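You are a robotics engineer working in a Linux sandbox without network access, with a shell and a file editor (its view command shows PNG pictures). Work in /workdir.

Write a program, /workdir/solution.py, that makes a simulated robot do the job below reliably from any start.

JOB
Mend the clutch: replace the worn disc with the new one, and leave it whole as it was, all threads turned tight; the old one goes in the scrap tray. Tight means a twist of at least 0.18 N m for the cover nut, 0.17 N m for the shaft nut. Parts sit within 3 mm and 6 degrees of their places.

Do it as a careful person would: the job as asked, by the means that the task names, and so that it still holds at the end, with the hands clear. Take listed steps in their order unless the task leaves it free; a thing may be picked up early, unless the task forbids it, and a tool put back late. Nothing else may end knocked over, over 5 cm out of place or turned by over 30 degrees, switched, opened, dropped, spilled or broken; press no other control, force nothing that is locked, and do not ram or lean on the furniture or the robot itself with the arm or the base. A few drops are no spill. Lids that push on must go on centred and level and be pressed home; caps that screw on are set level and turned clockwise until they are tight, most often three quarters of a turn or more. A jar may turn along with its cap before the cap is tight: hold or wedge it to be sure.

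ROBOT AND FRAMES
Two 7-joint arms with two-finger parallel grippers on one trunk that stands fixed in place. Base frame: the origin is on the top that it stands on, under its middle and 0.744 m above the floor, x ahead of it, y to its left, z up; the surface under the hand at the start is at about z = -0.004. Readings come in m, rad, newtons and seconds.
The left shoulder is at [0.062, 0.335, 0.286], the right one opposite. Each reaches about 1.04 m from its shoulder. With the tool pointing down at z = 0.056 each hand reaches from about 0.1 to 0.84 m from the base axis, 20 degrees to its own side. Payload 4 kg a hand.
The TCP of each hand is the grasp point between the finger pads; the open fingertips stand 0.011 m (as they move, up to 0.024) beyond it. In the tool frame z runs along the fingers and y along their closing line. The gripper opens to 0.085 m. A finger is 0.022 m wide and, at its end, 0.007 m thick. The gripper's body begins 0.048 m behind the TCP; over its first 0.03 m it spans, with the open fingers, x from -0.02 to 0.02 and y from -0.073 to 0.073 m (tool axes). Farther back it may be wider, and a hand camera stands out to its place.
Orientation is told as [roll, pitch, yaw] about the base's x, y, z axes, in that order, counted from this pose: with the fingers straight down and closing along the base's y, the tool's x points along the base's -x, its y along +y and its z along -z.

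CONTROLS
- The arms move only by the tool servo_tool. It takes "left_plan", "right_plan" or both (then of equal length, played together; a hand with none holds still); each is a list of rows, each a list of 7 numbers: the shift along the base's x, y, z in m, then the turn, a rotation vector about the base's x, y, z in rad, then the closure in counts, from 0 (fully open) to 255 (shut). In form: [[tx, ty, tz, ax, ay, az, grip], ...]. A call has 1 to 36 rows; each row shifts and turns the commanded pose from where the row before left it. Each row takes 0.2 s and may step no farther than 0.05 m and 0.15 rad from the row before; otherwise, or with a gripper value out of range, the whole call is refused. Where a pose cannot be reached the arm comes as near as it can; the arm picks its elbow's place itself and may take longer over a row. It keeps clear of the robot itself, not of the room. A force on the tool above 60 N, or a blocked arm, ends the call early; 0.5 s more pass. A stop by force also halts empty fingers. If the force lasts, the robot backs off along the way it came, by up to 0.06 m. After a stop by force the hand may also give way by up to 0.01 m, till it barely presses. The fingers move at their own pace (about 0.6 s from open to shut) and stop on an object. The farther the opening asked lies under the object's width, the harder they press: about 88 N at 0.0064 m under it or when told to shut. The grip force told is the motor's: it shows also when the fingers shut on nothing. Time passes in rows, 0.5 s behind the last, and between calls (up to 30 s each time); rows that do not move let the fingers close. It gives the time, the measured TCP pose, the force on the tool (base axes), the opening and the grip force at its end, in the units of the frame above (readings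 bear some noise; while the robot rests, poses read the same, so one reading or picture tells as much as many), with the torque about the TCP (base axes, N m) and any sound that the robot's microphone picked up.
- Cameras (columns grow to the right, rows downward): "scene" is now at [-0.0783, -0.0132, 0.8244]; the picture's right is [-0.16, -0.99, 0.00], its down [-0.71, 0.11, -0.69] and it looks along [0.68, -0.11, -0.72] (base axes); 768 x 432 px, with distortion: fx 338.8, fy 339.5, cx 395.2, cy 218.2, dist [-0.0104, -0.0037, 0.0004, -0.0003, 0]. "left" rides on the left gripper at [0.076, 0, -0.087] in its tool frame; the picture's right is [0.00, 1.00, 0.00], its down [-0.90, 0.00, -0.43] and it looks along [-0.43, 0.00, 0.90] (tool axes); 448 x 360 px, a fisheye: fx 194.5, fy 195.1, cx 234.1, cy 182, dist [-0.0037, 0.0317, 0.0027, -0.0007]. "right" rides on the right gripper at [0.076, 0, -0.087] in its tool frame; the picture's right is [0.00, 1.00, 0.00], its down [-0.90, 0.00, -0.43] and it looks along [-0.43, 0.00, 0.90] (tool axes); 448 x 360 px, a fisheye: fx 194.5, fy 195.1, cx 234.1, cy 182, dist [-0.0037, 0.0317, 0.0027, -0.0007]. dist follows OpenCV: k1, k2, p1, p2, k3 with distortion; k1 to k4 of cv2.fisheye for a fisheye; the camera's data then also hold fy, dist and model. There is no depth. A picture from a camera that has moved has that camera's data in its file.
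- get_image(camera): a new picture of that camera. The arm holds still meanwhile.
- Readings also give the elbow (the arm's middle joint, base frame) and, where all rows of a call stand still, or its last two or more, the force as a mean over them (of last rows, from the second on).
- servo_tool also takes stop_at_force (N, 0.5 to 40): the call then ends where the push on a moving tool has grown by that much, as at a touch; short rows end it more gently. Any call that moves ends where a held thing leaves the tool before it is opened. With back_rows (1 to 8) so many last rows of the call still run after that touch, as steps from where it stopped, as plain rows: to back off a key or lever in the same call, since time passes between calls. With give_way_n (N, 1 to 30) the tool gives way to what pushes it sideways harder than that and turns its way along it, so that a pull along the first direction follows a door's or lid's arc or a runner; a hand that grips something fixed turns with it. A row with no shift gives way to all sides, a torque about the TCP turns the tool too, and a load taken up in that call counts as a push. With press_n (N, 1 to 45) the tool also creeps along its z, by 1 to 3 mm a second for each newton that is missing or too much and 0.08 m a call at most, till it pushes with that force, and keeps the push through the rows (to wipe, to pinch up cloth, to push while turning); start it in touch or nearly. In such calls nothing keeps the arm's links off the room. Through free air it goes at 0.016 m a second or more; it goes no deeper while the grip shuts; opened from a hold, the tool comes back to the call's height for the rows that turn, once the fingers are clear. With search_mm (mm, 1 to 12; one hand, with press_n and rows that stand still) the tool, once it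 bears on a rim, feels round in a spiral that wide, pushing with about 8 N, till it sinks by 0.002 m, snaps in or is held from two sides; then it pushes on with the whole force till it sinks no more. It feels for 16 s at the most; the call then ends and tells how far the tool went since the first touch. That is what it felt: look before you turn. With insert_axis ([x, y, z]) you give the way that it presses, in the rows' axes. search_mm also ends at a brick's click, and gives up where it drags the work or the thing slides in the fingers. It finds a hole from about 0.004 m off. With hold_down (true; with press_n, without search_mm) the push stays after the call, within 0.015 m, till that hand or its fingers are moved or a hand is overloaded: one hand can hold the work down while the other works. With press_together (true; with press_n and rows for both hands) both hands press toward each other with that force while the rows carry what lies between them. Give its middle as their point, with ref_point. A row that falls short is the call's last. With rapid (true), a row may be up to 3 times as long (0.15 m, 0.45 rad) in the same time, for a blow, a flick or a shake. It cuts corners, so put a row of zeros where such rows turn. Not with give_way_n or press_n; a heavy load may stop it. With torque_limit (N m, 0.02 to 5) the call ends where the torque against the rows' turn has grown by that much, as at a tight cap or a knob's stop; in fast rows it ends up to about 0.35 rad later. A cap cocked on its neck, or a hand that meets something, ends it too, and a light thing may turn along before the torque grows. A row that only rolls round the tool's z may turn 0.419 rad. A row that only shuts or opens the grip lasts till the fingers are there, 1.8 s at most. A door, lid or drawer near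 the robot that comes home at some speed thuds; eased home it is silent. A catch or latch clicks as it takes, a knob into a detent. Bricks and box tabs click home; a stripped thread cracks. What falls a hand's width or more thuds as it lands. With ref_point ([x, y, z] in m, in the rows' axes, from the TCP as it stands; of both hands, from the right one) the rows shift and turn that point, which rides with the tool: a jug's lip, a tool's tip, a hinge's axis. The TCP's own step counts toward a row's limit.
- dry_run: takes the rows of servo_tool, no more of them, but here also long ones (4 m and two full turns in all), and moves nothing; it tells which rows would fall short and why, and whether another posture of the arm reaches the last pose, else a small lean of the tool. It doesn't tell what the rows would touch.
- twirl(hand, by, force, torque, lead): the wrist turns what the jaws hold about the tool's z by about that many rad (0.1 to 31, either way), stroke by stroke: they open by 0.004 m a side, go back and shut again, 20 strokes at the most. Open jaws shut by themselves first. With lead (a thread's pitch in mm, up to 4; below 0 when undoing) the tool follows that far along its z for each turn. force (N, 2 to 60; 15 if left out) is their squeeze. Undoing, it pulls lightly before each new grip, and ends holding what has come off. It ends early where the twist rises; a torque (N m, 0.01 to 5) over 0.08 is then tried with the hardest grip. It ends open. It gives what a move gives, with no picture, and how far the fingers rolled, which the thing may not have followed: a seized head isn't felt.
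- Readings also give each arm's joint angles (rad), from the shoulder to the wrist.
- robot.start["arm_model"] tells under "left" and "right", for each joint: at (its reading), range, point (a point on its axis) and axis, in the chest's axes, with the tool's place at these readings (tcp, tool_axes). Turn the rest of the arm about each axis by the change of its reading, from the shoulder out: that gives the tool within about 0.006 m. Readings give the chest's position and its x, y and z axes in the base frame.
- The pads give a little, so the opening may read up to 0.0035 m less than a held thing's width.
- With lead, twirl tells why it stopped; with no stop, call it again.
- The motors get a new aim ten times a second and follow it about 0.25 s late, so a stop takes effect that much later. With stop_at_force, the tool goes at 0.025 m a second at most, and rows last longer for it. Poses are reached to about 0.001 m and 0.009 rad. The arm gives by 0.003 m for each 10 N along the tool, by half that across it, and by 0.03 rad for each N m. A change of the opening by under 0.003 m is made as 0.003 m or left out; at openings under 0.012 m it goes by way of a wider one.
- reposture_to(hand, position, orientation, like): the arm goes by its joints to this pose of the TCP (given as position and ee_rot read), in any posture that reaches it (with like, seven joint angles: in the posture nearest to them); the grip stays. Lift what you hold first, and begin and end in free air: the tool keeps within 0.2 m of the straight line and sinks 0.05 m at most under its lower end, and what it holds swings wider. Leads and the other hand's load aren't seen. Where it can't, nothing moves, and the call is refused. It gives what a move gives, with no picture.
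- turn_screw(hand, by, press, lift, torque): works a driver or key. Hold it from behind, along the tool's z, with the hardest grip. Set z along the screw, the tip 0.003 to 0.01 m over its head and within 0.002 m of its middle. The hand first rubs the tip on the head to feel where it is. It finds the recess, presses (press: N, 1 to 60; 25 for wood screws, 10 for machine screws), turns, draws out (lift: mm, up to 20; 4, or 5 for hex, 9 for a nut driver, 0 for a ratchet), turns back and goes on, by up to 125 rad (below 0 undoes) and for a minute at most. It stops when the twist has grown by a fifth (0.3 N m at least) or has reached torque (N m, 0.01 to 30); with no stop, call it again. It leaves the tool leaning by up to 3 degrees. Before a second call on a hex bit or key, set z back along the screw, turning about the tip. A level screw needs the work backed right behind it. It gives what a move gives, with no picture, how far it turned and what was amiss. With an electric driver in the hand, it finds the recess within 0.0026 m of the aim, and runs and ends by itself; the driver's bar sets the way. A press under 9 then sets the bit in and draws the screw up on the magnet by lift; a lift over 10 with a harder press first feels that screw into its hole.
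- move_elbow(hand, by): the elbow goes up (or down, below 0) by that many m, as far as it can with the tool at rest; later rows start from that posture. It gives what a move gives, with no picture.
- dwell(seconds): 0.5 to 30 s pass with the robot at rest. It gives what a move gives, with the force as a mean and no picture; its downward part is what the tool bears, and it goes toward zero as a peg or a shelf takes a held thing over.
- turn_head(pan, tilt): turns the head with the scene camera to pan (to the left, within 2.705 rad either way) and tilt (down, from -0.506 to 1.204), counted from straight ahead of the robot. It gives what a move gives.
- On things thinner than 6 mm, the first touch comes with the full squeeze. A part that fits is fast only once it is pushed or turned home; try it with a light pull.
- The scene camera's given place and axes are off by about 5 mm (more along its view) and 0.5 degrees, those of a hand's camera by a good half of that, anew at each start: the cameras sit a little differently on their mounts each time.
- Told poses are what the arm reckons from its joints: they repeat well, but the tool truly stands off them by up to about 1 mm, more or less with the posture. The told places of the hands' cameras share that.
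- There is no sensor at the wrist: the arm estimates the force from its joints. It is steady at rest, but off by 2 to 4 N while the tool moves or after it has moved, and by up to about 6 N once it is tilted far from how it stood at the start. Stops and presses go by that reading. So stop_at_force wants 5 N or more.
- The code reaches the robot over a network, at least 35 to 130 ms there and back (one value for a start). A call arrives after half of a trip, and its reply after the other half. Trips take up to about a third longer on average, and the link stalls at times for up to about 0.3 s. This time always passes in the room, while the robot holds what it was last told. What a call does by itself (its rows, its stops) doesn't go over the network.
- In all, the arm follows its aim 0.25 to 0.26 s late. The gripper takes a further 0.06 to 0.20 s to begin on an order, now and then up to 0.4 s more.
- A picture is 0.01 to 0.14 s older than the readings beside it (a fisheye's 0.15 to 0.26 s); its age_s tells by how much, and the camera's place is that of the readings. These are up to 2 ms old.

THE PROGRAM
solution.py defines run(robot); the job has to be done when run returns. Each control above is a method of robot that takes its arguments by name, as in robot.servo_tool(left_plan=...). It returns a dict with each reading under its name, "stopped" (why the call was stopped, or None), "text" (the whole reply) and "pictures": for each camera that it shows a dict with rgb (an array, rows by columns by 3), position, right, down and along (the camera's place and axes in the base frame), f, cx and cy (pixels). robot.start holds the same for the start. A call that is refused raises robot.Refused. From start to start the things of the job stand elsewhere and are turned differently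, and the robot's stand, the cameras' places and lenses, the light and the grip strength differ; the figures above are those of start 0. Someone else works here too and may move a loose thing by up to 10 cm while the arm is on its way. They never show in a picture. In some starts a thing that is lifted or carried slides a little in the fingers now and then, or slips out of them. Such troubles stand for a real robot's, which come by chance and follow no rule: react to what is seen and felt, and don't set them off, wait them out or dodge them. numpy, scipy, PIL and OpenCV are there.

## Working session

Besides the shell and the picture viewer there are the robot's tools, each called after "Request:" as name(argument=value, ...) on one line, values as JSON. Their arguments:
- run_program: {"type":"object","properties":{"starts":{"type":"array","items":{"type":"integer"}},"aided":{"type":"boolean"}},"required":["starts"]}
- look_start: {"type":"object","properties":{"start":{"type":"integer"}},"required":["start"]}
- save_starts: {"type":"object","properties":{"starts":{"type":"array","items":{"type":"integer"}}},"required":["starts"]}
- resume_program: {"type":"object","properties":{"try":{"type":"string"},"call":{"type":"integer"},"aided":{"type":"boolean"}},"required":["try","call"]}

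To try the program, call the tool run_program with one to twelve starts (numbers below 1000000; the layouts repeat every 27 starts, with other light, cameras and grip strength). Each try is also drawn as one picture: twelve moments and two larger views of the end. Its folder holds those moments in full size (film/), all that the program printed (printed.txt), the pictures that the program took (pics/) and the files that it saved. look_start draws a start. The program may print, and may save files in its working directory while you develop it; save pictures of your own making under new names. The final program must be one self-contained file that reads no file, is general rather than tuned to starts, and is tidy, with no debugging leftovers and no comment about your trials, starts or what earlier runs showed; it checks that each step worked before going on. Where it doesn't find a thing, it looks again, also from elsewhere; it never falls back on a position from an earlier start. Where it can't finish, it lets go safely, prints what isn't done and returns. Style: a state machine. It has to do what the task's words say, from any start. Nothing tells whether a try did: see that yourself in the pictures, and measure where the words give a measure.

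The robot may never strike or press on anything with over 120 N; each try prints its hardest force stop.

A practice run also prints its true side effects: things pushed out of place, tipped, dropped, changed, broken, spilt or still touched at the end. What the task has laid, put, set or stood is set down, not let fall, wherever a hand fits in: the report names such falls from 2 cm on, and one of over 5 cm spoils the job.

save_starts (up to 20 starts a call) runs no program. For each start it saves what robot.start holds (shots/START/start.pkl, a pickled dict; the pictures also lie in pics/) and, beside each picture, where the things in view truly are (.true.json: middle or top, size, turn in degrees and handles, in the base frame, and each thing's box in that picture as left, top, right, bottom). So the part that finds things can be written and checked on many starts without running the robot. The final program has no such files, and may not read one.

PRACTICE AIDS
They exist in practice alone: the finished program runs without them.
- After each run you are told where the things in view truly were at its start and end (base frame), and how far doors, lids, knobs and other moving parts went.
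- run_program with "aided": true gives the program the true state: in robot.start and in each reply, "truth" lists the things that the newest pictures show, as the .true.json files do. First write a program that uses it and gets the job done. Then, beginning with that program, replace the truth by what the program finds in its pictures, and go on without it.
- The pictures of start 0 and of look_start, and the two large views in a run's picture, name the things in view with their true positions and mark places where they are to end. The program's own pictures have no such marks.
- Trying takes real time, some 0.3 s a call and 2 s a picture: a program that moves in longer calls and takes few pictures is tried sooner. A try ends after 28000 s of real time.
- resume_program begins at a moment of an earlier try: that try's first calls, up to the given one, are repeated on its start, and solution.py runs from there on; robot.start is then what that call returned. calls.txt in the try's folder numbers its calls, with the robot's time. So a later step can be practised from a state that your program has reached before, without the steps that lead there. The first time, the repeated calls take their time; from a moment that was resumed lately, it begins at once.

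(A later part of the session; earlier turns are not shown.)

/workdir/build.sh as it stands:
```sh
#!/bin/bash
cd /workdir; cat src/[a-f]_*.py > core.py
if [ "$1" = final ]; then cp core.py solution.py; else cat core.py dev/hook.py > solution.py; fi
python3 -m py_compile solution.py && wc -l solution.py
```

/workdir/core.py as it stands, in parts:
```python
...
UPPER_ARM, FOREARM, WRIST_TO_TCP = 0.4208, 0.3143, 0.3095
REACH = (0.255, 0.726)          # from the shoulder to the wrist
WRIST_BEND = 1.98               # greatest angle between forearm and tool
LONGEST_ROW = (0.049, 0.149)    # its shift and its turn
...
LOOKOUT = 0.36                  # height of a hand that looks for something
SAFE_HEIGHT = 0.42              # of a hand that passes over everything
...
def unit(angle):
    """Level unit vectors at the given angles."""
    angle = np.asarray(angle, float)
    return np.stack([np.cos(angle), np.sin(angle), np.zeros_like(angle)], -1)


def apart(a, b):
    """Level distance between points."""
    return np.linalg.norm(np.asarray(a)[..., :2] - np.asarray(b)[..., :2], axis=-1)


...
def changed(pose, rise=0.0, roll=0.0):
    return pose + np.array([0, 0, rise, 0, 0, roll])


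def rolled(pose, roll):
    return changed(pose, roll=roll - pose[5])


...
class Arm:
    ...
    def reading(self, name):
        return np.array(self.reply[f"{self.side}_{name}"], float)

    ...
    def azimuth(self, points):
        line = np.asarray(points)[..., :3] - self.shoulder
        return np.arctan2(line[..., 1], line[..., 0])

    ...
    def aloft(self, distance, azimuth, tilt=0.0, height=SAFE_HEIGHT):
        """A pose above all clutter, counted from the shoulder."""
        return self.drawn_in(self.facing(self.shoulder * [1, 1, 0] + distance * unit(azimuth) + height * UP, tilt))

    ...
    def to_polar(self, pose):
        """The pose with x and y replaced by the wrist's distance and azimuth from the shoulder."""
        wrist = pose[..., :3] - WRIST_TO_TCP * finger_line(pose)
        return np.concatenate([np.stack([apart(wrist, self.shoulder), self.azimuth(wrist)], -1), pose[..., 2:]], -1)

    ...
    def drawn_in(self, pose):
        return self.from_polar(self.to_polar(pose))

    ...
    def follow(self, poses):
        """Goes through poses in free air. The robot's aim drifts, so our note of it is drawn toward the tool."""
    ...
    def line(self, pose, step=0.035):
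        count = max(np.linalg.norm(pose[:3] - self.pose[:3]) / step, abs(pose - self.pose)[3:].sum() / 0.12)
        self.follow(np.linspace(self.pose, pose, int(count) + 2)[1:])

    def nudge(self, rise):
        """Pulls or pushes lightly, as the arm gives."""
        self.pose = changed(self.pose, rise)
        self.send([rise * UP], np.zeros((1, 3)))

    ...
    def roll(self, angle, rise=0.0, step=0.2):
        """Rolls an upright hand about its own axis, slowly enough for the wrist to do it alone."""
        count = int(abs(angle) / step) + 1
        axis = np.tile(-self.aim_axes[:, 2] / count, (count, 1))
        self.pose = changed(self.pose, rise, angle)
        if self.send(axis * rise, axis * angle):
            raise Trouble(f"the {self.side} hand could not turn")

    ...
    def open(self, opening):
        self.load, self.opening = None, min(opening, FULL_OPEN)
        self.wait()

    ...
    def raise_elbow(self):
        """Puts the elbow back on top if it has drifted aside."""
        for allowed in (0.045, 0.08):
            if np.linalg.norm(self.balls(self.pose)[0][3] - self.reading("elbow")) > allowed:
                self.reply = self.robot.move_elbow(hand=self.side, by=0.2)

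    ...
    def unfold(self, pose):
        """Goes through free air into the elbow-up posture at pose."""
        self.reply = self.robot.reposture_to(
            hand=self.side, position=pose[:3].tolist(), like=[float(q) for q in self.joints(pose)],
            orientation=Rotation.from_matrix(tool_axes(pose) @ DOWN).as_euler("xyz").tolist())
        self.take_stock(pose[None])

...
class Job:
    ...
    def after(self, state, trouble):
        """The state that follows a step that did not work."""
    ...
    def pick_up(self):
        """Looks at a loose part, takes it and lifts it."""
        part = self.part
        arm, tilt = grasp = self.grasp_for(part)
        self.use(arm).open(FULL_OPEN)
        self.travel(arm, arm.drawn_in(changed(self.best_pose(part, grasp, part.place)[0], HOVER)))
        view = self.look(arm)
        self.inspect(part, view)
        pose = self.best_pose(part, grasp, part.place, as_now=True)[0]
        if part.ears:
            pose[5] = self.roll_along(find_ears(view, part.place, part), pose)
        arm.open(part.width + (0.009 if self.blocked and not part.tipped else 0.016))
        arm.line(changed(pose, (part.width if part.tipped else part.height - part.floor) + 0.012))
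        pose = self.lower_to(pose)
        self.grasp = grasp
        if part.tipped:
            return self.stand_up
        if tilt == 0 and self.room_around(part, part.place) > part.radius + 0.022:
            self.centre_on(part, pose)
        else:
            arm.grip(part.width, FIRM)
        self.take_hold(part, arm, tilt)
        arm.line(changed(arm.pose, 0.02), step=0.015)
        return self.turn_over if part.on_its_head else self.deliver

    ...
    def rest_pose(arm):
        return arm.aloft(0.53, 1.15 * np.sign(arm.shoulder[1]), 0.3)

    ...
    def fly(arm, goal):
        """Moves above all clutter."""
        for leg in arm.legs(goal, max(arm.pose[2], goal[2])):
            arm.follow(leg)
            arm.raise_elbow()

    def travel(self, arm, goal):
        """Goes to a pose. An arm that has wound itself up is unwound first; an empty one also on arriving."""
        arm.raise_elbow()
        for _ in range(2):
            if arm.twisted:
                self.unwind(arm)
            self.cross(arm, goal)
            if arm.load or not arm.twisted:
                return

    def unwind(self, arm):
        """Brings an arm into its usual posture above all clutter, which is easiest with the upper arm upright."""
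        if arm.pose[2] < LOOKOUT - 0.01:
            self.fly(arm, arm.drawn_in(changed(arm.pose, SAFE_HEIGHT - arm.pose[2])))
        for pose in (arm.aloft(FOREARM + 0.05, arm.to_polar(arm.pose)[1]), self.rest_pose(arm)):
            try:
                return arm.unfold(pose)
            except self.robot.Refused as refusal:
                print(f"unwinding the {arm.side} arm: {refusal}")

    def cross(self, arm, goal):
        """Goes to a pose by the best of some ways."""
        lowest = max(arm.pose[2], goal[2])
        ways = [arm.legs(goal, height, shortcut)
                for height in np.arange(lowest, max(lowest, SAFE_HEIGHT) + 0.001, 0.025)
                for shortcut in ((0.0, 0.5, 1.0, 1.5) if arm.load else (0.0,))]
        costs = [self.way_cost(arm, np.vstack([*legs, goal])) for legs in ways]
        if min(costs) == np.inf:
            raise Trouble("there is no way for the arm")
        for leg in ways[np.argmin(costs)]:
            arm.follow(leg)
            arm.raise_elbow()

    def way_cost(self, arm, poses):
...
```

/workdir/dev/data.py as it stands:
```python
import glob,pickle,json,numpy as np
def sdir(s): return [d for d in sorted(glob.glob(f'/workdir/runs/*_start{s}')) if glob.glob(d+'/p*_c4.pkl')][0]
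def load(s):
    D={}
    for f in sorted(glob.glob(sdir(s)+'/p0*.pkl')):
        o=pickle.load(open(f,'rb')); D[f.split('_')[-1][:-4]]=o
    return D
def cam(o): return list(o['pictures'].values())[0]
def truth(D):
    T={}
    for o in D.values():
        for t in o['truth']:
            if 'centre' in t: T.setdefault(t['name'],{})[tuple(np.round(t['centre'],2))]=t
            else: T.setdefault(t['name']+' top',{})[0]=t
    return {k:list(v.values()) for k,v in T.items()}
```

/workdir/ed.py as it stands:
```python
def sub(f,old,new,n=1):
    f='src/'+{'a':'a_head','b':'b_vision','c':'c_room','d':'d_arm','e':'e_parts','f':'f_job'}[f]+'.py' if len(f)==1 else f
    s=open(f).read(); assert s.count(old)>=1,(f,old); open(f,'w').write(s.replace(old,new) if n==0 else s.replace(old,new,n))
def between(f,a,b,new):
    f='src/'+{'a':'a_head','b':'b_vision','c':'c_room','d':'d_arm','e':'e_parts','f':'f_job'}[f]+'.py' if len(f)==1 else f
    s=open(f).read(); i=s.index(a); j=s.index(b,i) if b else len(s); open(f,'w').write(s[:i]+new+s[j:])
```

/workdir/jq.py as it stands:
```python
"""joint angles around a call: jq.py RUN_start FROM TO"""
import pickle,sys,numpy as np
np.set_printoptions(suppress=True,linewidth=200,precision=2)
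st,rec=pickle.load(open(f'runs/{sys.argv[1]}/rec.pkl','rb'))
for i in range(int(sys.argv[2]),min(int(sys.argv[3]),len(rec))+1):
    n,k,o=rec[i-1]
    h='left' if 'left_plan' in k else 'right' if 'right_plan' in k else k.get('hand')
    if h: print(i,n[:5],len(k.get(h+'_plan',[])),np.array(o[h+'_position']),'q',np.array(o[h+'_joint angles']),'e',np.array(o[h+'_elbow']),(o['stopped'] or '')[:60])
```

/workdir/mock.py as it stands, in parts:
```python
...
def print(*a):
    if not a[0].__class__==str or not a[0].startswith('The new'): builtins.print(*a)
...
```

```bash
cd /workdir && python3 jq.py 047_start304 484 512 | cut -c1-150; echo; python3 jq.py 047_start304 577 612 | cut -c1-150
```

```text
484 servo 1 [ 0.12 -0.13  0.06] q [ 0.87  0.7  -0.5   2.15 -0.75  0.    1.51] e [0.24 0.13 0.61] 
485 servo 1 [ 0.12 -0.13  0.06] q [ 0.87  0.7  -0.5   2.15 -0.75  0.    1.51] e [0.24 0.13 0.61] 
486 move_ 0 [ 0.12 -0.13  0.06] q [ 1.14  0.63 -0.12  2.16 -1.58  0.24  2.28] e [0.17 0.11 0.63] 
487 servo 8 [ 0.12 -0.13  0.34] q [ 1.61  0.12  0.44  1.75 -0.46  0.99  0.98] e [0.06 0.28 0.7 ] 
488 servo 11 [ 0.31 -0.03  0.34] q [ 1.69  0.02  0.56  1.85  0.3   0.89 -0.72] e [0.07 0.32 0.71] 
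489 servo 10 [0.3  0.17 0.34] q [ 1.59 -0.07  0.48  1.93  0.49  1.42 -1.96] e [0.07 0.36 0.71] 
490 servo 4 [0.3  0.17 0.19] q [ 1.6   0.19  0.6   2.26  0.47  0.86 -2.07] e [0.06 0.25 0.7 ] 
491 servo 3 [0.3  0.17 0.09] q [ 1.52  0.51  0.59  2.39  0.47  0.43 -2.15] e [0.08 0.12 0.65] 
492 servo 4 [0.3  0.17 0.07] q [ 1.51  0.58  0.58  2.4   0.46  0.36 -2.17] e [0.08 0.1  0.64] 
493 servo 1 [0.3  0.17 0.07] q [ 1.51  0.58  0.58  2.4   0.46  0.36 -2.17] e [0.08 0.1  0.64] 
494 servo 1 [0.3  0.17 0.07] q [ 1.51  0.58  0.58  2.4   0.46  0.35 -2.17] e [0.08 0.1  0.64] 
496 servo 24 [0.3  0.17 0.18] q [ 1.59  0.21  0.6   2.26  0.47  0.84 -2.07] e [0.06 0.24 0.7 ] 
497 servo 2 [0.3  0.17 0.21] q [ 1.6   0.14  0.59  2.22  0.48  0.95 -2.05] e [0.06 0.27 0.7 ] 
498 servo 7 [0.26 0.11 0.21] q [ 1.7  -0.04  0.42  2.4   0.72  0.69 -1.65] e [0.07 0.34 0.71] 
499 servo 6 [0.23 0.05 0.21] q [ 2.03 -0.16  0.86  2.45  0.59  0.38 -0.72] e [0.09 0.38 0.7 ] 
500 move_ 0 [0.23 0.05 0.21] q [ 2.03 -0.16  0.85  2.46  0.6   0.38 -0.72] e [0.09 0.38 0.7 ] 
501 servo 6 [ 0.2  -0.01  0.21] q [ 2.79 -0.52  1.51  2.29  0.6   0.52  0.07] e [0.26 0.39 0.65] 
502 move_ 0 [ 0.2  -0.01  0.21] q [ 2.82 -0.21  1.81  2.3  -0.25  0.46  0.97] e [0.14 0.34 0.7 ] 
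503 servo 4 [ 0.2  -0.01  0.12] q [ 3.06 -0.9   1.67  2.44  1.51  0.63 -0.73] e [0.39 0.34 0.55] 
505 servo 2 [ 0.2  -0.01  0.15] q [ 3.   -0.86  1.54  2.4   1.32  0.67 -0.59] e [0.37 0.36 0.57] 
506 servo 1 [ 0.2  -0.01  0.15] q [ 3.   -0.86  1.54  2.4   1.31  0.67 -0.58] e [0.37 0.36 0.57] 
507 move_ 0 [ 0.2  -0.01  0.15] q [ 3.05 -0.49  1.93  2.4   0.68  0.24  0.09] e [0.25 0.33 0.66] 
508 move_ 0 [ 0.2  -0.01  0.15] q [ 3.05 -0.49  1.93  2.4   0.68  0.24  0.09] e [0.25 0.33 0.66] 
509 servo 7 [ 0.2  -0.01  0.42] q [ 2.42 -0.44  0.96  1.75  0.24  1.2   0.28] e [0.2  0.44 0.67] 
510 move_ 0 [ 0.2  -0.01  0.42] q [ 1.97 -0.25  0.81  1.75 -0.08  1.18  0.61] e [0.11 0.42 0.69] 
511 move_ 0 [ 0.2  -0.01  0.42] q [ 1.64 -0.19  0.6   1.74 -0.2   1.2   0.74] e [0.07 0.4  0.7 ] 
512 repos 0 [0.28 0.05 0.42] q [ 0.94  0.12  0.05  1.37 -0.01  1.66  0.02] e [0.09 0.29 0.7 ] 

577 servo 1 [0.3  0.17 0.19] q [ 1.88  0.25  0.96  2.26  0.37  0.82 -1.93] e [0.03 0.23 0.69] 
578 move_ 0 [0.3  0.17 0.19] q [ 1.58  0.2   0.59  2.25  0.47  0.87 -2.07] e [0.07 0.24 0.7 ] 
579 servo 4 [0.3  0.17 0.34] q [ 1.62 -0.06  0.51  1.92  0.49  1.43 -1.96] e [0.07 0.35 0.71] 
580 servo 11 [ 0.3  -0.05  0.34] q [ 1.57  0.04  0.43  1.84  0.25  0.85 -0.58] e [0.07 0.31 0.71] 
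581 servo 10 [ 0.12 -0.13  0.34] q [ 1.5   0.12  0.31  1.74 -0.43  0.98  0.96] e [0.07 0.28 0.7 ] 
582 servo 7 [ 0.12 -0.13  0.08] q [ 1.07  0.58 -0.22  2.15 -1.18  0.2   1.88] e [0.17 0.13 0.64] 
583 servo 1 [ 0.12 -0.13  0.08] q [ 1.07  0.58 -0.23  2.15 -1.18  0.2   1.88] e [0.17 0.13 0.64] 
585 servo 1 [ 0.12 -0.13  0.08] q [ 1.07  0.58 -0.23  2.15 -1.18  0.2   1.88] e [0.17 0.13 0.64] 
586 servo 1 [ 0.12 -0.13  0.05] q [ 0.87  0.7  -0.51  2.15 -1.3  -0.01  2.06] e [0.24 0.13 0.61] 
587 servo 6 [ 0.12 -0.13  0.03] q [ 0.71  0.89 -0.76  2.15 -1.18 -0.24  2.04] e [0.31 0.13 0.56] 
588 servo 1 [ 0.12 -0.13  0.03] q [ 0.71  0.89 -0.76  2.15 -1.18 -0.24  2.04] e [0.31 0.13 0.56] 
589 servo 1 [ 0.12 -0.13  0.03] q [ 0.71  0.89 -0.76  2.15 -1.18 -0.24  2.04] e [0.31 0.13 0.56] 
591 servo 2 [ 0.12 -0.13  0.05] q [ 0.77  0.78 -0.65  2.15 -1.31 -0.12  2.11] e [0.27 0.13 0.59] 
592 move_ 0 [ 0.12 -0.13  0.05] q [ 0.89  0.72 -0.47  2.16  0.49 -0.03  0.27] e [0.24 0.12 0.6 ] 
593 move_ 0 [ 0.12 -0.13  0.05] q [ 1.15  0.66 -0.12  2.17  1.45 -0.24 -0.74] e [0.17 0.1  0.62] 
594 servo 4 [ 0.12 -0.13  0.18] q [ 1.51  0.34  0.36  2.05  2.27 -0.6  -1.67] e [0.07 0.19 0.68] 
595 servo 11 [0.21 0.03 0.18] q [ 2.67  0.56  1.77  2.42  2.35 -0.5  -2.94] e [-0.14  0.21  0.64] 
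596 move_ 0 [0.21 0.03 0.18] q [ 2.67  0.52  1.74  2.42  2.4  -0.47 -3.  ] e [-0.13  0.22  0.65] 
597 move_ 0 [0.21 0.03 0.18] q [ 2.68  0.5   1.72  2.42  2.45 -0.44 -3.05] e [-0.12  0.23  0.65] 
598 servo 10 [0.25 0.09 0.18] q [ 2.4   1.07  2.05  2.38  2.21 -1.03 -3.06] e [-0.2   0.07  0.48] 
600 servo 1 [0.25 0.09 0.18] q [ 2.38  1.07  2.08  2.39  2.19 -1.05 -3.01] e [-0.2   0.06  0.48] 
601 servo 1 [0.25 0.09 0.18] q [ 2.38  1.07  2.08  2.39  2.19 -1.05 -3.01] e [-0.2   0.06  0.48] 
602 move_ 0 [0.25 0.09 0.18] q [ 2.4   1.03  2.05  2.39  2.21 -1.01 -3.04] e [-0.2   0.07  0.5 ] 
603 move_ 0 [0.25 0.09 0.18] q [ 2.4   1.03  2.05  2.39  2.21 -1.01 -3.04] e [-0.2   0.07  0.5 ] 
604 servo 6 [0.25 0.09 0.28] q [ 2.41  1.02  2.34  2.17  2.41 -1.3  -3.07] e [-0.2   0.08  0.5 ] 
606 servo 1 [0.25 0.09 0.28] q [ 2.41  1.03  2.34  2.17  2.41 -1.3  -3.07] e [-0.2   0.08  0.5 ] 
607 servo 1 [0.25 0.09 0.28] q [ 2.4   1.02  2.34  2.16  2.41 -1.31 -3.07] e [-0.2   0.08  0.5 ] 
608 move_ 0 [0.25 0.09 0.28] q [ 2.4   1.02  2.34  2.16  2.41 -1.31 -3.07] e [-0.2   0.08  0.5 ] 
609 move_ 0 [0.25 0.09 0.28] q [ 2.4   1.02  2.34  2.16  2.41 -1.31 -3.07] e [-0.2   0.08  0.5 ] 
610 servo 4 [0.25 0.09 0.28] q [ 2.4   1.02  2.34  2.16  2.41 -1.31 -3.07] e [-0.2   0.08  0.5 ] 
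612 servo 1 [0.25 0.09 0.28] q [ 2.41  1.02  2.35  2.17  2.4  -1.3  -3.06] e [-0.2   0.08  0.5 ] 
```

```bash
cd /workdir && python3 jq.py 047_start299 372 393 | cut -c1-150; python3 - <<'EOF'
import pickle,numpy as np
st,rec=pickle.load(open('/workdir/runs/047_start304/rec.pkl','rb'))
for i in (598,604,503):
    t=rec[i-1][2]['text']; print(i,[l[:260] for l in t.split('\n') if not l.startswith(('left_','right_','chest','head','time'))])
print([j['range'] for j in st['arm_model']['left']['joints']] if 'joints' in st['arm_model']['left'] else st['arm_model']['left'].keys())
st,rec=pickle.load(open('/workdir/runs/047_start299/rec.pkl','rb'))
for i in (383,385):
    t=rec[i-1][2]['text']; print(i,[l[:260] for l in t.split('\n') if not l.startswith(('left_','right_','chest','head','time'))])
EOF
```

```text
372 servo 1 [0.28 0.82 0.42] q [-0.82  0.33  0.52  1.17 -0.21  1.38  0.15] e [0.15 0.44 0.68] 
373 servo 29 [0.89 0.17 0.42] q [ 0.21  0.93  0.19  0.28 -0.18  1.19  0.04] e [0.39 0.26 0.53] 
374 servo 10 [0.95 0.16 0.08] q [ 0.23  1.27  0.17  0.63 -0.26  0.5   0.13] e [0.45 0.24 0.41] 
375 servo 1 [0.95 0.16 0.08] q [ 0.23  1.27  0.17  0.63 -0.26  0.5   0.13] e [0.45 0.24 0.41] 
377 servo 1 [0.95 0.16 0.08] q [ 0.23  1.27  0.17  0.63 -0.26  0.5   0.13] e [0.45 0.24 0.41] 
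378 servo 1 [0.96 0.16 0.05] q [ 0.23  1.33  0.16  0.59 -0.26  0.48  0.13] e [0.46 0.24 0.38] 
379 servo 6 [0.96 0.16 0.02] q [ 0.23  1.37  0.16  0.58 -0.26  0.45  0.13] e [0.46 0.24 0.37] 
380 servo 1 [0.96 0.16 0.03] q [ 0.23  1.37  0.15  0.59 -0.26  0.45  0.13] e [0.46 0.24 0.37] 
381 servo 1 [0.96 0.16 0.03] q [ 0.23  1.37  0.15  0.59 -0.26  0.44  0.13] e [0.46 0.24 0.37] 
383 servo 2 [0.95 0.16 0.03] q [ 0.23  1.36  0.16  0.59 -0.26  0.47  0.13] e [0.46 0.24 0.37] 
385 servo 2 [0.95 0.16 0.03] q [ 0.23  1.34  0.15  0.63 -0.25  0.46  0.13] e [0.46 0.24 0.38] stopped in row 2 (left hand): the arm was blocked; the c
386 servo 2 [0.94 0.16 0.03] q [ 0.23  1.31  0.13  0.69 -0.25  0.43  0.14] e [0.46 0.24 0.39] stopped in row 2 (left hand): the arm was blocked; the c
387 servo 2 [0.93 0.16 0.03] q [ 0.22  1.28  0.12  0.75 -0.24  0.4   0.15] e [0.45 0.25 0.41] stopped in row 2 (left hand): the arm was blocked; the c
388 servo 2 [0.93 0.16 0.05] q [ 0.22  1.24  0.11  0.82 -0.24  0.36  0.16] e [0.45 0.25 0.42] 
390 servo 1 [0.93 0.16 0.06] q [ 0.22  1.22  0.11  0.82 -0.24  0.36  0.16] e [0.45 0.25 0.43] 
391 servo 2 [0.93 0.16 0.08] q [ 0.23  1.19  0.12  0.81 -0.24  0.4   0.15] e [0.44 0.25 0.44] 
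392 servo 4 [0.83 0.23 0.08] q [-0.32  1.12 -0.6   1.2  -0.01  0.34  0.86] e [0.42 0.46 0.47] 
393 move_ 0 [0.83 0.23 0.08] q [-0.17  1.05 -0.26  1.21 -0.71  0.42  1.36] e [0.42 0.4  0.49] 
598 ["left hand out of reach, approached as far as the arm can: row 5 (row 5: the arm would meet the robot's body; short by 0.009 m and 0.07 rad)", "left joints allow a turn about the tool's z of: [6.283, 0.0]"]
604 ["left hand out of reach, approached as far as the arm can: row 3 (row 3: the arm would meet the robot's body; short by 0.017 m and 0.0 rad)", "left joints allow a turn about the tool's z of: [6.283, 0.0]"]
503 ['left hand out of reach, approached as far as the arm can: row 4 (row 4: joint 1 at its end (1 is at the shoulder); short by 0.031 m and 0.0 rad)', "left joints allow a turn about the tool's z of: [3.84, -2.269]"]
dict_keys(['at', 'range', 'point', 'axis', 'slides', 'tcp', 'tool_axes'])
383 ["left joints allow a turn about the tool's z of: [3.316, -3.491]"]
385 ["left joints allow a turn about the tool's z of: [3.491, -3.491]", 'stops so far: 1', 'stopped in row 2 (left hand): the arm was blocked; the commanded pose is now the measured one']
```

```bash
cd /workdir
cat > twist.py <<'EOF'
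"""when arms get twisted, and how that ends"""
import pickle,sys,glob,numpy as np
np.set_printoptions(suppress=True,linewidth=200,precision=1)
for d in sorted(sum((glob.glob(f'runs/{r}_start*') for r in sys.argv[1:]),[])):
    st,rec=pickle.load(open(d+'/rec.pkl','rb')); on={}; prev={}; el=[0,0]
    for i,(n,k,o) in enumerate(rec,1):
        h='left' if 'left_plan' in k else 'right' if 'right_plan' in k else k.get('hand')
        if not h or i<10 or not isinstance(o,dict) or h+'_joint angles' not in o: continue
        q=np.array(o[h+'_joint angles']); t=abs(q[2])>1.3 or abs(q[4])>2.1
        if n=='move_elbow' and h in prev: el[0]+=1; el[1]+=prev[h][5]<.1
        if t and h not in on: on[h]=(i,n[:5],'L' if o[h+'_finger_force']>5 else '-',prev.get(h),q)
        if not t and h in on:
            a=on.pop(h); print(d[5:],*a[:3],a[3],a[4],'-> +%d'%(i-a[0]),n[:5])
        prev[h]=q
    for a in on.values(): print(d[5:],*a,'-> END')
    print(d[5:],'move_elbows',el)
EOF
python3 twist.py 044 047 | sed 's/np.int64//' | cut -c1-150
```

```text
044_start187 457 servo L [ 1.6 -0.1  0.6  2.2  0.   1.  -0.1] [ 1.1 -0.2  1.4  2.1  0.3  1.1 -0.8] -> +13 repos
044_start187 move_elbows [58, (2)]
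044_start196 659 servo L [ 2.2  0.2  0.9  2.3 -0.5  0.3  0.5] [ 2.7  0.6  1.8  2.4 -0.5  0.5 -0.3] -> +1 move_
044_start196 693 move_ L [-0.7 -0.4 -1.3  2.4 -0.5  0.4 -0. ] [-0.5 -0.1 -1.3  2.4  0.2  0.4 -0.8] -> +15 repos
044_start196 move_elbows [39, (0)]
044_start210 713 servo - [ 0.8  0.4 -0.4  2.3  0.8 -0.  -0.4] [-0.3  0.2 -1.7  1.9  0.1  0.8  0.2] -> +11 repos
044_start210 move_elbows [37, (4)]
044_start237 637 move_ - [-0.8  0.5  0.7  2.4 -2.1  0.4  2.1] [-1.1  0.5  0.2  2.4 -2.7  0.2  2.7] -> +4 repos
044_start237 move_elbows [49, (1)]
044_start241 move_elbows [38, (0)]
044_start250 462 servo L [ 1.7 -0.2  0.9  2.5 -0.1  0.3  0.5] [ 2.3 -0.5  1.4  2.4  0.   0.7  1.2] -> +15 servo
044_start250 523 servo L [ 1.8  0.2  0.6  2.1 -0.4  0.4  0.4] [ 2.4  0.4  1.5  2.2 -0.2  0.5 -0.6] -> +1 move_
044_start250 560 servo L [ 0.4 -0.1 -0.3  2.5 -0.5  0.4  0.8] [-0.7 -0.4 -1.4  2.4 -0.3  0.5 -0.3] -> +16 repos
044_start250 move_elbows [61, (4)]
044_start264 255 servo - [-0.3  0.4  0.3  2.3 -0.2  0.5 -2.6] [-1.4  0.8 -1.3  2.3  1.1  0.9  1.8] -> +1 servo
044_start264 257 servo L [-1.4  0.8 -1.3  2.3  1.1  0.9  1.8] [-1.4  0.8 -1.3  2.3  1.1  0.9  1.8] -> +1 servo
044_start264 262 servo - [-0.3  0.4  0.3  2.3 -0.2  0.5 -2.6] [-1.4  0.8 -1.3  2.3  1.1  0.9  1.8] -> +3 servo
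044_start264 269 servo - [-0.3  0.4  0.3  2.3 -0.2  0.5 -2.6] [-1.4  0.8 -1.3  2.3  1.1  0.9  1.8] -> +1 servo
044_start264 271 servo L [-1.4  0.8 -1.3  2.3  1.1  0.9  1.8] [-1.4  0.8 -1.3  2.3  1.1  0.9  1.8] -> +1 servo
044_start264 276 servo - [-0.3  0.4  0.2  2.3 -0.2  0.5 -2.7] [-1.4  0.8 -1.3  2.3  1.1  1.   1.8] -> +3 servo
044_start264 283 servo - [-0.3  0.4  0.3  2.3 -0.2  0.5 -2.6] [-1.4  0.8 -1.3  2.3  1.1  1.   1.8] -> +3 servo
044_start264 move_elbows [46, (4)]
044_start268 452 servo L [ 0.9 -0.3  1.1  2.1  0.3  1.2 -0.6] [ 1.8 -0.5  2.2  2.4  0.8  0.6 -1. ] -> +11 repos
044_start268 move_elbows [46, (0)]
044_start277 603 servo L [-0.  -0.1 -0.3  1.9 -0.4  1.   1. ] [-0.7 -0.2 -1.3  1.8 -0.1  0.9 -0.2] -> +26 repos
044_start277 move_elbows [44, (0)]
047_start289 move_elbows [18, (0)]
047_start299 move_elbows [24, (0)]
047_start304 501 servo L [ 2.  -0.2  0.9  2.5  0.6  0.4 -0.7] [ 2.8 -0.5  1.5  2.3  0.6  0.5  0.1] -> +8 servo
047_start304 565 servo L [ 2.   0.2  0.7  2.3 -0.3  0.3  0.3] [ 2.7  0.4  1.7  2.4 -0.3  0.5 -0.6] -> +2 move_
047_start304 594 servo L [ 1.1  0.7 -0.1  2.2  1.4 -0.2 -0.7] [ 1.5  0.3  0.4  2.1  2.3 -0.6 -1.7] -> END
047_start304 move_elbows [67, (32)]
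```

```bash
cd /workdir && cat rs.sh && sed -n '/_RESUME/,$p' dev/hook.py | head -50 && grep -n "cross\|travel\|way_cost" mock.py dev/hook.py
```

```text
#!/bin/bash
# rs.sh RUN_start PATTERN [extra file] [python lines]: build a resuming solution; prints the call
cd /workdir; ./build.sh >/dev/null; n=$(grep -m1 -E "^== $2" runs/$1/log.txt | sed 's/.*call //')
echo "_RESUME = ('/workdir/runs/$1/states.pkl', $n)" >> solution.py; [ -n "$3" ] && cat $3 >> solution.py; echo -e "$4" >> solution.py; python3 -m py_compile solution.py; echo "resume $1 at $n"
    if '_RESUME' in globals(): _restore(J, *_RESUME); J.survey = J.choose
    try: _MAIN(J) if '_MAIN' in globals() else J.run()
    except Exception: _w(_tb.format_exc()); raise
    finally: _pk.dump((dict(robot.start, pictures=None), _rec), open('rec.pkl', 'wb')); _pk.dump(_states, open('states.pkl', 'wb'))
mock.py:20:            z=Q.as_matrix()[:,2]; assert np.linalg.norm(r[3:6])<=(.419 if np.linalg.norm(np.cross(z,r[3:6]))<2e-3 else .15),r
```

```bash
cd /workdir && python3 - <<'EOF'
exec(open('ed.py').read())
between('f','    def travel(self, arm, goal):','    def unwind(self, arm):','''    def travel(self, arm, goal):
        """Goes to a pose. An arm that winds itself up on the way is unwound; an empty one also on arriving."""
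        arm.raise_elbow()
        for last_try in (False, False, True):
            if arm.twisted:
                self.unwind(arm)
            legs = self.best_way(arm, goal)
            while legs and (last_try or not arm.twisted):
                arm.follow(legs.pop(0))
                arm.raise_elbow()
            if not legs and (arm.load or not arm.twisted):
                return

''')
sub('f','''    def cross(self, arm, goal):
        """Goes to a pose by the best of some ways."""''','''    def best_way(self, arm, goal):
        """The best of some ways to a pose, in runs of poses."""''')
sub('f','''        for leg in ways[np.argmin(costs)]:
            arm.follow(leg)
            arm.raise_elbow()
''','''        return ways[np.argmin(costs)]
''')
EOF
cat > /tmp/x.py <<'EOF'
def _MAIN(J):
    arm=J.arm
    def q(tag): print(tag, np.round(arm.tcp,3), np.round(arm.reading('joint angles'),2), np.round(arm.reading('elbow'),2))
    q('start')
    for what in ('roll','elbow','roll','elbow','rise','unfold'):
        try:
            if what=='roll': arm.roll(0.5*arm.reading('joint angles')[6])
            if what=='elbow': arm.raise_elbow()
            if what=='rise': J.fly(arm, arm.drawn_in(changed(arm.pose, SAFE_HEIGHT - arm.pose[2])))
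            if what=='unfold': arm.unfold(arm.aloft(FOREARM + 0.05, arm.to_polar(arm.pose)[1]))
        except Exception as e: print(what,'!!',str(e)[:200])
        q(what)
EOF
./rs.sh 047_start304 'retake spring t=964' /tmp/x.py
```

```text
resume 047_start304 at 607
```

Request:
resume_program(try="047_start304", call=607)

```text
start 304: the program ran to its end; ended at 976 s after 10 calls; force stops 0; side effects: clutch spring is still touched; picture: runs/048_start304/film.png
truly, at the start (base frame, m): new disc middle [0.059, -0.202, 0.009], turned 127.0 degrees; clutch cover middle [0.303, 0.179, 0.071], turned -96.0 degrees; belt pulley middle [0.303, 0.179, 0.117], turned -96.0 degrees; cover nut middle [0.311, 0.259, 0.065], turned -84.0 degrees; cover nut middle [0.294, 0.1, 0.064], turned -96.0 degrees; shaft nut middle [0.303, 0.179, 0.135], turned -96.0 degrees; scrap tray top [0.201, -0.021, 0.002], turned -80.0 degrees; leaflet middle [0.406, -0.203, 0.137], turned 84.0 degrees; eyelet bar middle [0.637, -0.096, 0.008], turned 84.0 degrees; leaflet middle [0.522, 0.227, 0.137], turned -96.0 degrees; scrap tray middle [0.201, -0.021, 0.009], turned -80.0 degrees; felt washer middle [0.639, -0.295, 0.017], turned 84.0 degrees; felt washer middle [0.634, -0.352, 0.017], turned 84.0 degrees; tension disc middle [0.696, -0.301, 0.016], turned 84.0 degrees
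truly, at the end (base frame, m): new disc middle [0.303, 0.179, 0.045], turned -51.0 degrees; clutch cover middle [0.3, 0.4, 0.023], turned -75.0 degrees; spacer collar middle [0.16, 0.16, 0.004], turned -49.0 degrees; belt pulley middle [0.401, 0.54, 0.007], turned -52.0 degrees; cover nut middle [0.18, -0.14, 0.009], turned -106.0 degrees; cover nut middle [0.181, -0.2, 0.009], turned -79.0 degrees; shaft nut middle [0.16, 0.099, 0.006], turned 52.0 degrees; worn disc middle [0.201, -0.02, 0.013], turned 153.0 degrees; scrap tray top [0.201, -0.021, 0.002], turned -80.0 degrees; leaflet middle [0.484, -0.693, 0.137], turned -96.0 degrees; scrap tray middle [0.201, -0.021, 0.009], turned -80.0 degrees; leaflet middle [0.522, 0.227, 0.137], turned -96.0 degrees
start [0.25  0.091 0.284] [ 2.4   1.02  2.34  2.16  2.41 -1.31 -3.07] [-0.2   0.08  0.5 ]
roll [0.251 0.092 0.283] [ 2.73  0.67  2.16  2.17  2.76 -0.97 -2.04] [-0.18  0.21  0.61]
elbow [0.251 0.092 0.283] [ 2.93  0.48  2.13  2.17  3.04 -0.89 -2.39] [-0.13  0.27  0.66]
roll [0.251 0.093 0.283] [ 2.94  0.46  2.13  2.17  3.06 -0.88 -1.22] [-0.13  0.28  0.66]
elbow [0.251 0.092 0.283] [ 2.95  0.46  2.13  2.17  3.06 -0.88 -1.22] [-0.13  0.28  0.66]
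rise [0.25  0.093 0.42 ] [ 3.    0.5   2.36  1.79  3.06 -1.32 -1.06] [-0.14  0.28  0.65]
unfold !! it found no way there; nothing moved
unfold [0.25  0.093 0.42 ] [ 3.    0.5   2.36  1.79  3.06 -1.32 -1.06] [-0.14  0.28  0.65]
```

```bash
cd /workdir && cat > /tmp/x.py <<'EOF'
def _MAIN(J):
    state=J.choose
    for _ in range(8):
        try: state=state()
        except (Trouble,J.robot.Refused) as t: state=J.after(state,t)
        if J.part.name!='spring': break
EOF
./rs.sh 047_start304 'fit spring t=937' /tmp/x.py
```

```text
resume 047_start304 at 591
```

Request:
resume_program(try="047_start304", call=591)

```text
start 304: the program ran to its end; ended at 995 s after 46 calls; force stops 0; side effects: clutch spring is still touched; picture: runs/049_start304/film.png
truly, at the start (base frame, m): new disc middle [0.059, -0.202, 0.009], turned 127.0 degrees; clutch cover middle [0.303, 0.179, 0.071], turned -96.0 degrees; belt pulley middle [0.303, 0.179, 0.117], turned -96.0 degrees; cover nut middle [0.311, 0.259, 0.065], turned -84.0 degrees; cover nut middle [0.294, 0.1, 0.064], turned -96.0 degrees; shaft nut middle [0.303, 0.179, 0.135], turned -96.0 degrees; scrap tray top [0.201, -0.021, 0.002], turned -80.0 degrees; leaflet middle [0.406, -0.203, 0.137], turned 84.0 degrees; eyelet bar middle [0.637, -0.096, 0.008], turned 84.0 degrees; leaflet middle [0.522, 0.227, 0.137], turned -96.0 degrees; scrap tray middle [0.201, -0.021, 0.009], turned -80.0 degrees; felt washer middle [0.639, -0.295, 0.017], turned 84.0 degrees; felt washer middle [0.634, -0.352, 0.017], turned 84.0 degrees; tension disc middle [0.696, -0.301, 0.016], turned 84.0 degrees
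truly, at the end (base frame, m): new disc middle [0.303, 0.179, 0.045], turned -51.0 degrees; clutch spring middle [0.12, -0.14, 0.028], turned 108.0 degrees; clutch cover middle [0.3, 0.4, 0.023], turned -75.0 degrees; spacer collar middle [0.16, 0.16, 0.004], turned -49.0 degrees; cover nut middle [0.18, -0.14, 0.009], turned -106.0 degrees; cover nut middle [0.181, -0.2, 0.009], turned -79.0 degrees; shaft nut middle [0.16, 0.099, 0.006], turned 52.0 degrees; worn disc middle [0.201, -0.02, 0.013], turned 153.0 degrees; scrap tray top [0.201, -0.021, 0.002], turned -80.0 degrees; scrap tray middle [0.201, -0.021, 0.009], turned -80.0 degrees; leaflet middle [0.406, -0.203, 0.137], turned 84.0 degrees; leaflet middle [0.484, -0.693, 0.137], turned -96.0 degrees
unwinding the left arm: it found no way there; nothing moved
unwinding the left arm: it found no way there; nothing moved
unwinding the left arm: it found no way there; nothing moved
unwinding the left arm: it found no way there; nothing moved
fit spring: the left arm could not go on
unwinding the left arm: it found no way there; nothing moved
unwinding the left arm: it found no way there; nothing moved
unwinding the left arm: it found no way there; nothing moved
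unwinding the left arm: it found no way there; nothing moved
unwinding the left arm: it found no way there; nothing moved
unwinding the left arm: it found no way there; nothing moved
```

```bash
cd /workdir && python3 jq.py 049_start304 1 32 | cut -c1-130
```

```text
1 move_ 0 [ 0.12 -0.13  0.05] q [ 0.89  0.72 -0.47  2.16  0.53 -0.03  0.23] e [0.24 0.12 0.61] 
2 move_ 0 [ 0.12 -0.13  0.05] q [ 1.13  0.66 -0.14  2.16  1.44 -0.23 -0.73] e [0.17 0.1  0.62] 
3 servo 4 [ 0.12 -0.13  0.18] q [ 1.52  0.34  0.37  2.06  2.27 -0.6  -1.67] e [0.07 0.19 0.68] 
4 servo 6 [ 0.12 -0.13  0.42] q [ 1.65  0.09  0.47  1.51  2.75 -1.23 -2.28] e [0.06 0.29 0.7 ] 
5 servo 11 [ 0.26 -0.    0.42] q [ 2.33  0.83  2.37  1.72  2.32 -1.59 -2.69] e [-0.14  0.09  0.57] 
6 move_ 0 [ 0.26 -0.    0.42] q [ 2.68  0.55  2.22  1.73  2.66 -1.28 -3.05] e [-0.13  0.22  0.64] 
7 move_ 0 [ 0.26 -0.    0.42] q [ 2.68  0.55  2.22  1.73  2.66 -1.28 -3.05] e [-0.13  0.22  0.64] 
8 servo 10 [0.28 0.06 0.42] q [ 2.32  0.83  2.37  1.73  2.5  -1.53 -3.06] e [-0.14  0.09  0.57] 
10 servo 1 [0.28 0.06 0.42] q [ 2.33  0.82  2.38  1.73  2.49 -1.53 -3.06] e [-0.14  0.09  0.57] 
11 servo 1 [0.28 0.06 0.42] q [ 2.33  0.82  2.38  1.73  2.49 -1.53 -3.06] e [-0.14  0.09  0.57] 
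12 move_ 0 [0.28 0.06 0.42] q [ 2.33  0.82  2.38  1.73  2.49 -1.53 -3.06] e [-0.14  0.09  0.57] 
13 move_ 0 [0.28 0.06 0.42] q [ 2.33  0.82  2.38  1.73  2.49 -1.53 -3.06] e [-0.14  0.09  0.57] 
14 servo 8 [ 0.22 -0.09  0.42] q [ 2.44  0.61  2.09  1.64  2.29 -1.45 -2.44] e [-0.12  0.16  0.63] 
15 move_ 0 [ 0.22 -0.09  0.42] q [ 3.    0.12  1.96  1.64  2.99 -1.08 -3.05] e [0.01 0.31 0.7 ] 
16 servo 7 [ 0.12 -0.13  0.42] q [ 2.4   0.31  1.59  1.53  2.4  -1.42 -1.96] e [-0.03  0.23  0.69] 
17 move_ 0 [ 0.12 -0.13  0.42] q [ 2.26  0.15  1.23  1.53  2.61 -1.28 -2.14] e [0.02 0.27 0.7 ] 
18 servo 9 [ 0.12 -0.13  0.08] q [ 1.77  0.67  0.77  2.17  1.6  -0.76 -1.01] e [0.01 0.07 0.61] 
19 move_ 0 [ 0.12 -0.13  0.08] q [ 1.43  0.56  0.27  2.16  1.7  -0.46 -1.06] e [0.1  0.11 0.64] 
20 servo 3 [ 0.12 -0.13  0.05] q [ 1.41  0.63  0.24  2.17  1.52 -0.45 -0.87] e [0.11 0.08 0.62] 
21 servo 9 [ 0.12 -0.13  0.03] q [ 1.4   0.71  0.23  2.18  1.34 -0.47 -0.68] e [0.11 0.06 0.6 ] stopped in row 9 (left hand): the 
22 servo 1 [ 0.12 -0.13  0.03] q [ 1.4   0.71  0.23  2.18  1.34 -0.47 -0.68] e [0.11 0.06 0.6 ] 
23 servo 2 [ 0.12 -0.13  0.06] q [ 1.38  0.62  0.2   2.17  1.54 -0.43 -0.88] e [0.11 0.09 0.63] 
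24 servo 1 [ 0.12 -0.13  0.06] q [ 1.38  0.63  0.2   2.17  1.54 -0.43 -0.88] e [0.11 0.09 0.63] 
25 servo 1 [ 0.12 -0.13  0.06] q [ 1.38  0.63  0.2   2.17  1.54 -0.43 -0.88] e [0.11 0.09 0.63] 
26 servo 2 [ 0.12 -0.13  0.08] q [ 1.39  0.56  0.22  2.16  1.72 -0.43 -1.06] e [0.11 0.11 0.64] 
27 servo 2 [ 0.12 -0.13  0.08] q [ 1.39  0.56  0.22  2.15  1.73 -0.44 -1.07] e [0.11 0.11 0.64] 
28 servo 1 [ 0.12 -0.13  0.08] q [ 1.39  0.56  0.22  2.15  1.73 -0.44 -1.07] e [0.11 0.11 0.64] 
30 servo 1 [ 0.12 -0.13  0.08] q [ 1.39  0.56  0.22  2.15  1.73 -0.44 -1.07] e [0.11 0.11 0.64] 
31 servo 1 [ 0.12 -0.13  0.05] q [ 1.38  0.63  0.2   2.17  1.51 -0.43 -0.85] e [0.11 0.09 0.62] 
32 servo 6 [ 0.12 -0.13  0.03] q [ 1.38  0.71  0.21  2.18  1.33 -0.45 -0.67] e [0.12 0.06 0.6 ] 
```

```bash
cd /workdir && python3 - <<'EOF'
exec(open('ed.py').read())
between('f','    def unwind(self, arm):','    def best_way(self, arm, goal):','''    def unwind(self, arm):
        """Brings an arm into its usual posture above all clutter.

        That takes the least room with the upper arm upright and, if the wrist bends the other way, with it straight.
        """
        if arm.pose[2] < LOOKOUT - 0.01:
            self.fly(arm, arm.drawn_in(changed(arm.pose, SAFE_HEIGHT - arm.pose[2])))
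        azimuth, (bend, roll) = arm.to_polar(arm.pose)[1], arm.reading("joint angles")[5:]
        nearby = arm.aloft(FOREARM + 0.05, azimuth)
        if bend < 0:
            nearby = arm.aloft(FOREARM + 0.26, azimuth, 1.0)
            self.fly(arm, rolled(nearby, arm.pose[3] + arm.pose[5] - azimuth + roll / 2))
        for pose in (nearby, self.rest_pose(arm)):
            try:
                return arm.unfold(pose)
            except self.robot.Refused as refusal:
                print(f"unwinding the {arm.side} arm: {refusal}")

''')
sub('f','arm.line(changed(arm.pose, 0.02), step=0.015)','arm.lift()',0)
sub('d','''    def nudge(self, rise):''','''    def lift(self):
        """Lifts what the fingers hold off the bench. A far stretched arm bears little, so it draws it nearer too."""
        beyond = max(apart(self.pose, self.shoulder) - LIFTING_REACH, 0.0) * unit(self.azimuth(self.pose))
        self.line(changed(self.pose, 0.02) - np.append(beyond, np.zeros(3)), step=0.012)

    def nudge(self, rise):''')
sub('a','''WRIST_BEND = 1.98 ''','''LIFTING_REACH = 0.86            # from the shoulder to the TCP, seen from above
WRIST_BEND = 1.98 ''')
EOF
./rs.sh 047_start304 'fit spring t=937' /tmp/x.py
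```

```text
resume 047_start304 at 591
```

Request:
resume_program(try="047_start304", call=591)

```text
start 304: the program ran to its end; ended at 1020 s after 63 calls; force stops 0; side effects: clutch spring is still touched; picture: runs/050_start304/film.png
truly, at the start (base frame, m): new disc middle [0.059, -0.202, 0.009], turned 127.0 degrees; clutch cover middle [0.303, 0.179, 0.071], turned -96.0 degrees; belt pulley middle [0.303, 0.179, 0.117], turned -96.0 degrees; cover nut middle [0.311, 0.259, 0.065], turned -84.0 degrees; cover nut middle [0.294, 0.1, 0.064], turned -96.0 degrees; shaft nut middle [0.303, 0.179, 0.135], turned -96.0 degrees; scrap tray top [0.201, -0.021, 0.002], turned -80.0 degrees; leaflet middle [0.406, -0.203, 0.137], turned 84.0 degrees; eyelet bar middle [0.637, -0.096, 0.008], turned 84.0 degrees; leaflet middle [0.522, 0.227, 0.137], turned -96.0 degrees; scrap tray middle [0.201, -0.021, 0.009], turned -80.0 degrees; felt washer middle [0.639, -0.295, 0.017], turned 84.0 degrees; felt washer middle [0.634, -0.352, 0.017], turned 84.0 degrees; tension disc middle [0.696, -0.301, 0.016], turned 84.0 degrees
truly, at the end (base frame, m): new disc middle [0.303, 0.179, 0.045], turned -51.0 degrees; clutch spring middle [0.121, -0.139, 0.027], turned 107.0 degrees; clutch cover middle [0.3, 0.4, 0.023], turned -75.0 degrees; spacer collar middle [0.16, 0.16, 0.004], turned -49.0 degrees; cover nut middle [0.18, -0.14, 0.009], turned -106.0 degrees; cover nut middle [0.181, -0.2, 0.009], turned -79.0 degrees; shaft nut middle [0.16, 0.099, 0.006], turned 52.0 degrees; worn disc middle [0.201, -0.02, 0.013], turned 153.0 degrees; scrap tray top [0.201, -0.021, 0.002], turned -80.0 degrees; scrap tray middle [0.201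, -0.021, 0.009], turned -80.0 degrees; leaflet middle [0.406, -0.203, 0.137], turned 84.0 degrees; leaflet middle [0.484, -0.693, 0.137], turned -96.0 degrees
unwinding the left arm: it found no way there; nothing moved
unwinding the left arm: it found no way there; nothing moved
unwinding the left arm: it found no way there; nothing moved
unwinding the left arm: it found no way there; nothing moved
fit spring: the left arm could not go on
unwinding the left arm: it found no way there; nothing moved
unwinding the left arm: it found no way there; nothing moved
unwinding the left arm: it found no way there; nothing moved
unwinding the left arm: it found no way there; nothing moved
unwinding the left arm: it found no way there; nothing moved
unwinding the left arm: it found no way there; nothing moved
```

```bash
cd /workdir && python3 jq.py 050_start304 3 26 | cut -c1-130
```

```text
3 servo 4 [ 0.12 -0.13  0.18] q [ 1.51  0.34  0.36  2.06  2.28 -0.6  -1.67] e [0.07 0.19 0.68] 
4 servo 6 [ 0.12 -0.13  0.42] q [ 1.64  0.09  0.46  1.51  2.75 -1.22 -2.28] e [0.06 0.29 0.71] 
5 servo 13 [ 0.25 -0.21  0.42] q [ 1.58  0.04  0.37  1.92  2.95 -0.19 -1.07] e [0.07 0.31 0.71] 
6 servo 5 [ 0.25 -0.21  0.42] q [ 1.51  0.04  0.29  1.93  2.99 -0.18 -0.58] e [0.07 0.31 0.71] 
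7 servo 9 [ 0.3  -0.11  0.42] q [ 2.5   0.77  2.15  1.89  2.11 -0.94 -0.83] e [-0.17  0.14  0.58] 
8 move_ 0 [ 0.3  -0.11  0.42] q [ 2.89  0.33  1.97  1.9   3.01 -0.54 -1.61] e [-0.07  0.28  0.68] 
9 move_ 0 [ 0.3  -0.11  0.42] q [ 2.89  0.33  1.97  1.9   3.01 -0.54 -1.61] e [-0.07  0.28  0.68] 
10 servo 9 [0.33 0.01 0.42] q [ 2.47  0.79  2.22  1.81  2.56 -1.11 -2.07] e [-0.17  0.13  0.58] 
11 move_ 0 [0.33 0.01 0.42] q [ 2.74  0.5   2.06  1.81  3.06 -0.94 -2.56] e [-0.12  0.24  0.65] 
12 move_ 0 [0.33 0.01 0.42] q [ 2.74  0.5   2.06  1.81  3.06 -0.94 -2.56] e [-0.12  0.24  0.65] 
13 servo 8 [0.32 0.1  0.42] q [ 2.33  0.8   2.26  1.74  2.74 -1.37 -2.96] e [-0.14  0.1   0.57] 
14 move_ 0 [0.32 0.1  0.42] q [ 2.4   0.74  2.22  1.74  2.82 -1.33 -3.05] e [-0.14  0.12  0.59] 
15 move_ 0 [0.32 0.1  0.42] q [ 2.4   0.74  2.22  1.74  2.82 -1.33 -3.05] e [-0.14  0.12  0.59] 
16 servo 8 [0.32 0.11 0.42] q [ 2.32  0.81  2.27  1.73  2.75 -1.4  -3.06] e [-0.14  0.09  0.57] 
18 servo 1 [0.32 0.11 0.42] q [ 2.32  0.81  2.27  1.74  2.75 -1.4  -3.06] e [-0.14  0.09  0.57] 
19 servo 1 [0.32 0.11 0.42] q [ 2.32  0.81  2.27  1.74  2.75 -1.4  -3.06] e [-0.14  0.09  0.57] 
20 move_ 0 [0.32 0.11 0.42] q [ 2.32  0.81  2.27  1.74  2.75 -1.4  -3.06] e [-0.14  0.09  0.57] 
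21 move_ 0 [0.32 0.11 0.42] q [ 2.32  0.81  2.27  1.74  2.75 -1.4  -3.06] e [-0.14  0.09  0.57] 
22 servo 2 [0.32 0.11 0.42] q [ 2.32  0.81  2.27  1.73  2.75 -1.4  -3.06] e [-0.14  0.09  0.57] 
23 move_ 0 [0.32 0.11 0.42] q [ 2.32  0.81  2.27  1.73  2.75 -1.4  -3.06] e [-0.14  0.09  0.57] 
24 move_ 0 [0.32 0.11 0.42] q [ 2.32  0.81  2.27  1.73  2.75 -1.4  -3.06] e [-0.14  0.09  0.57] 
25 servo 7 [ 0.35 -0.06  0.42] q [ 2.42  0.72  2.11  1.83  2.31 -0.93 -2.35] e [-0.14  0.13  0.6 ] 
26 move_ 0 [ 0.35 -0.06  0.42] q [ 2.69  0.37  1.93  1.83  3.01 -0.67 -2.96] e [-0.07  0.25  0.68] 
```

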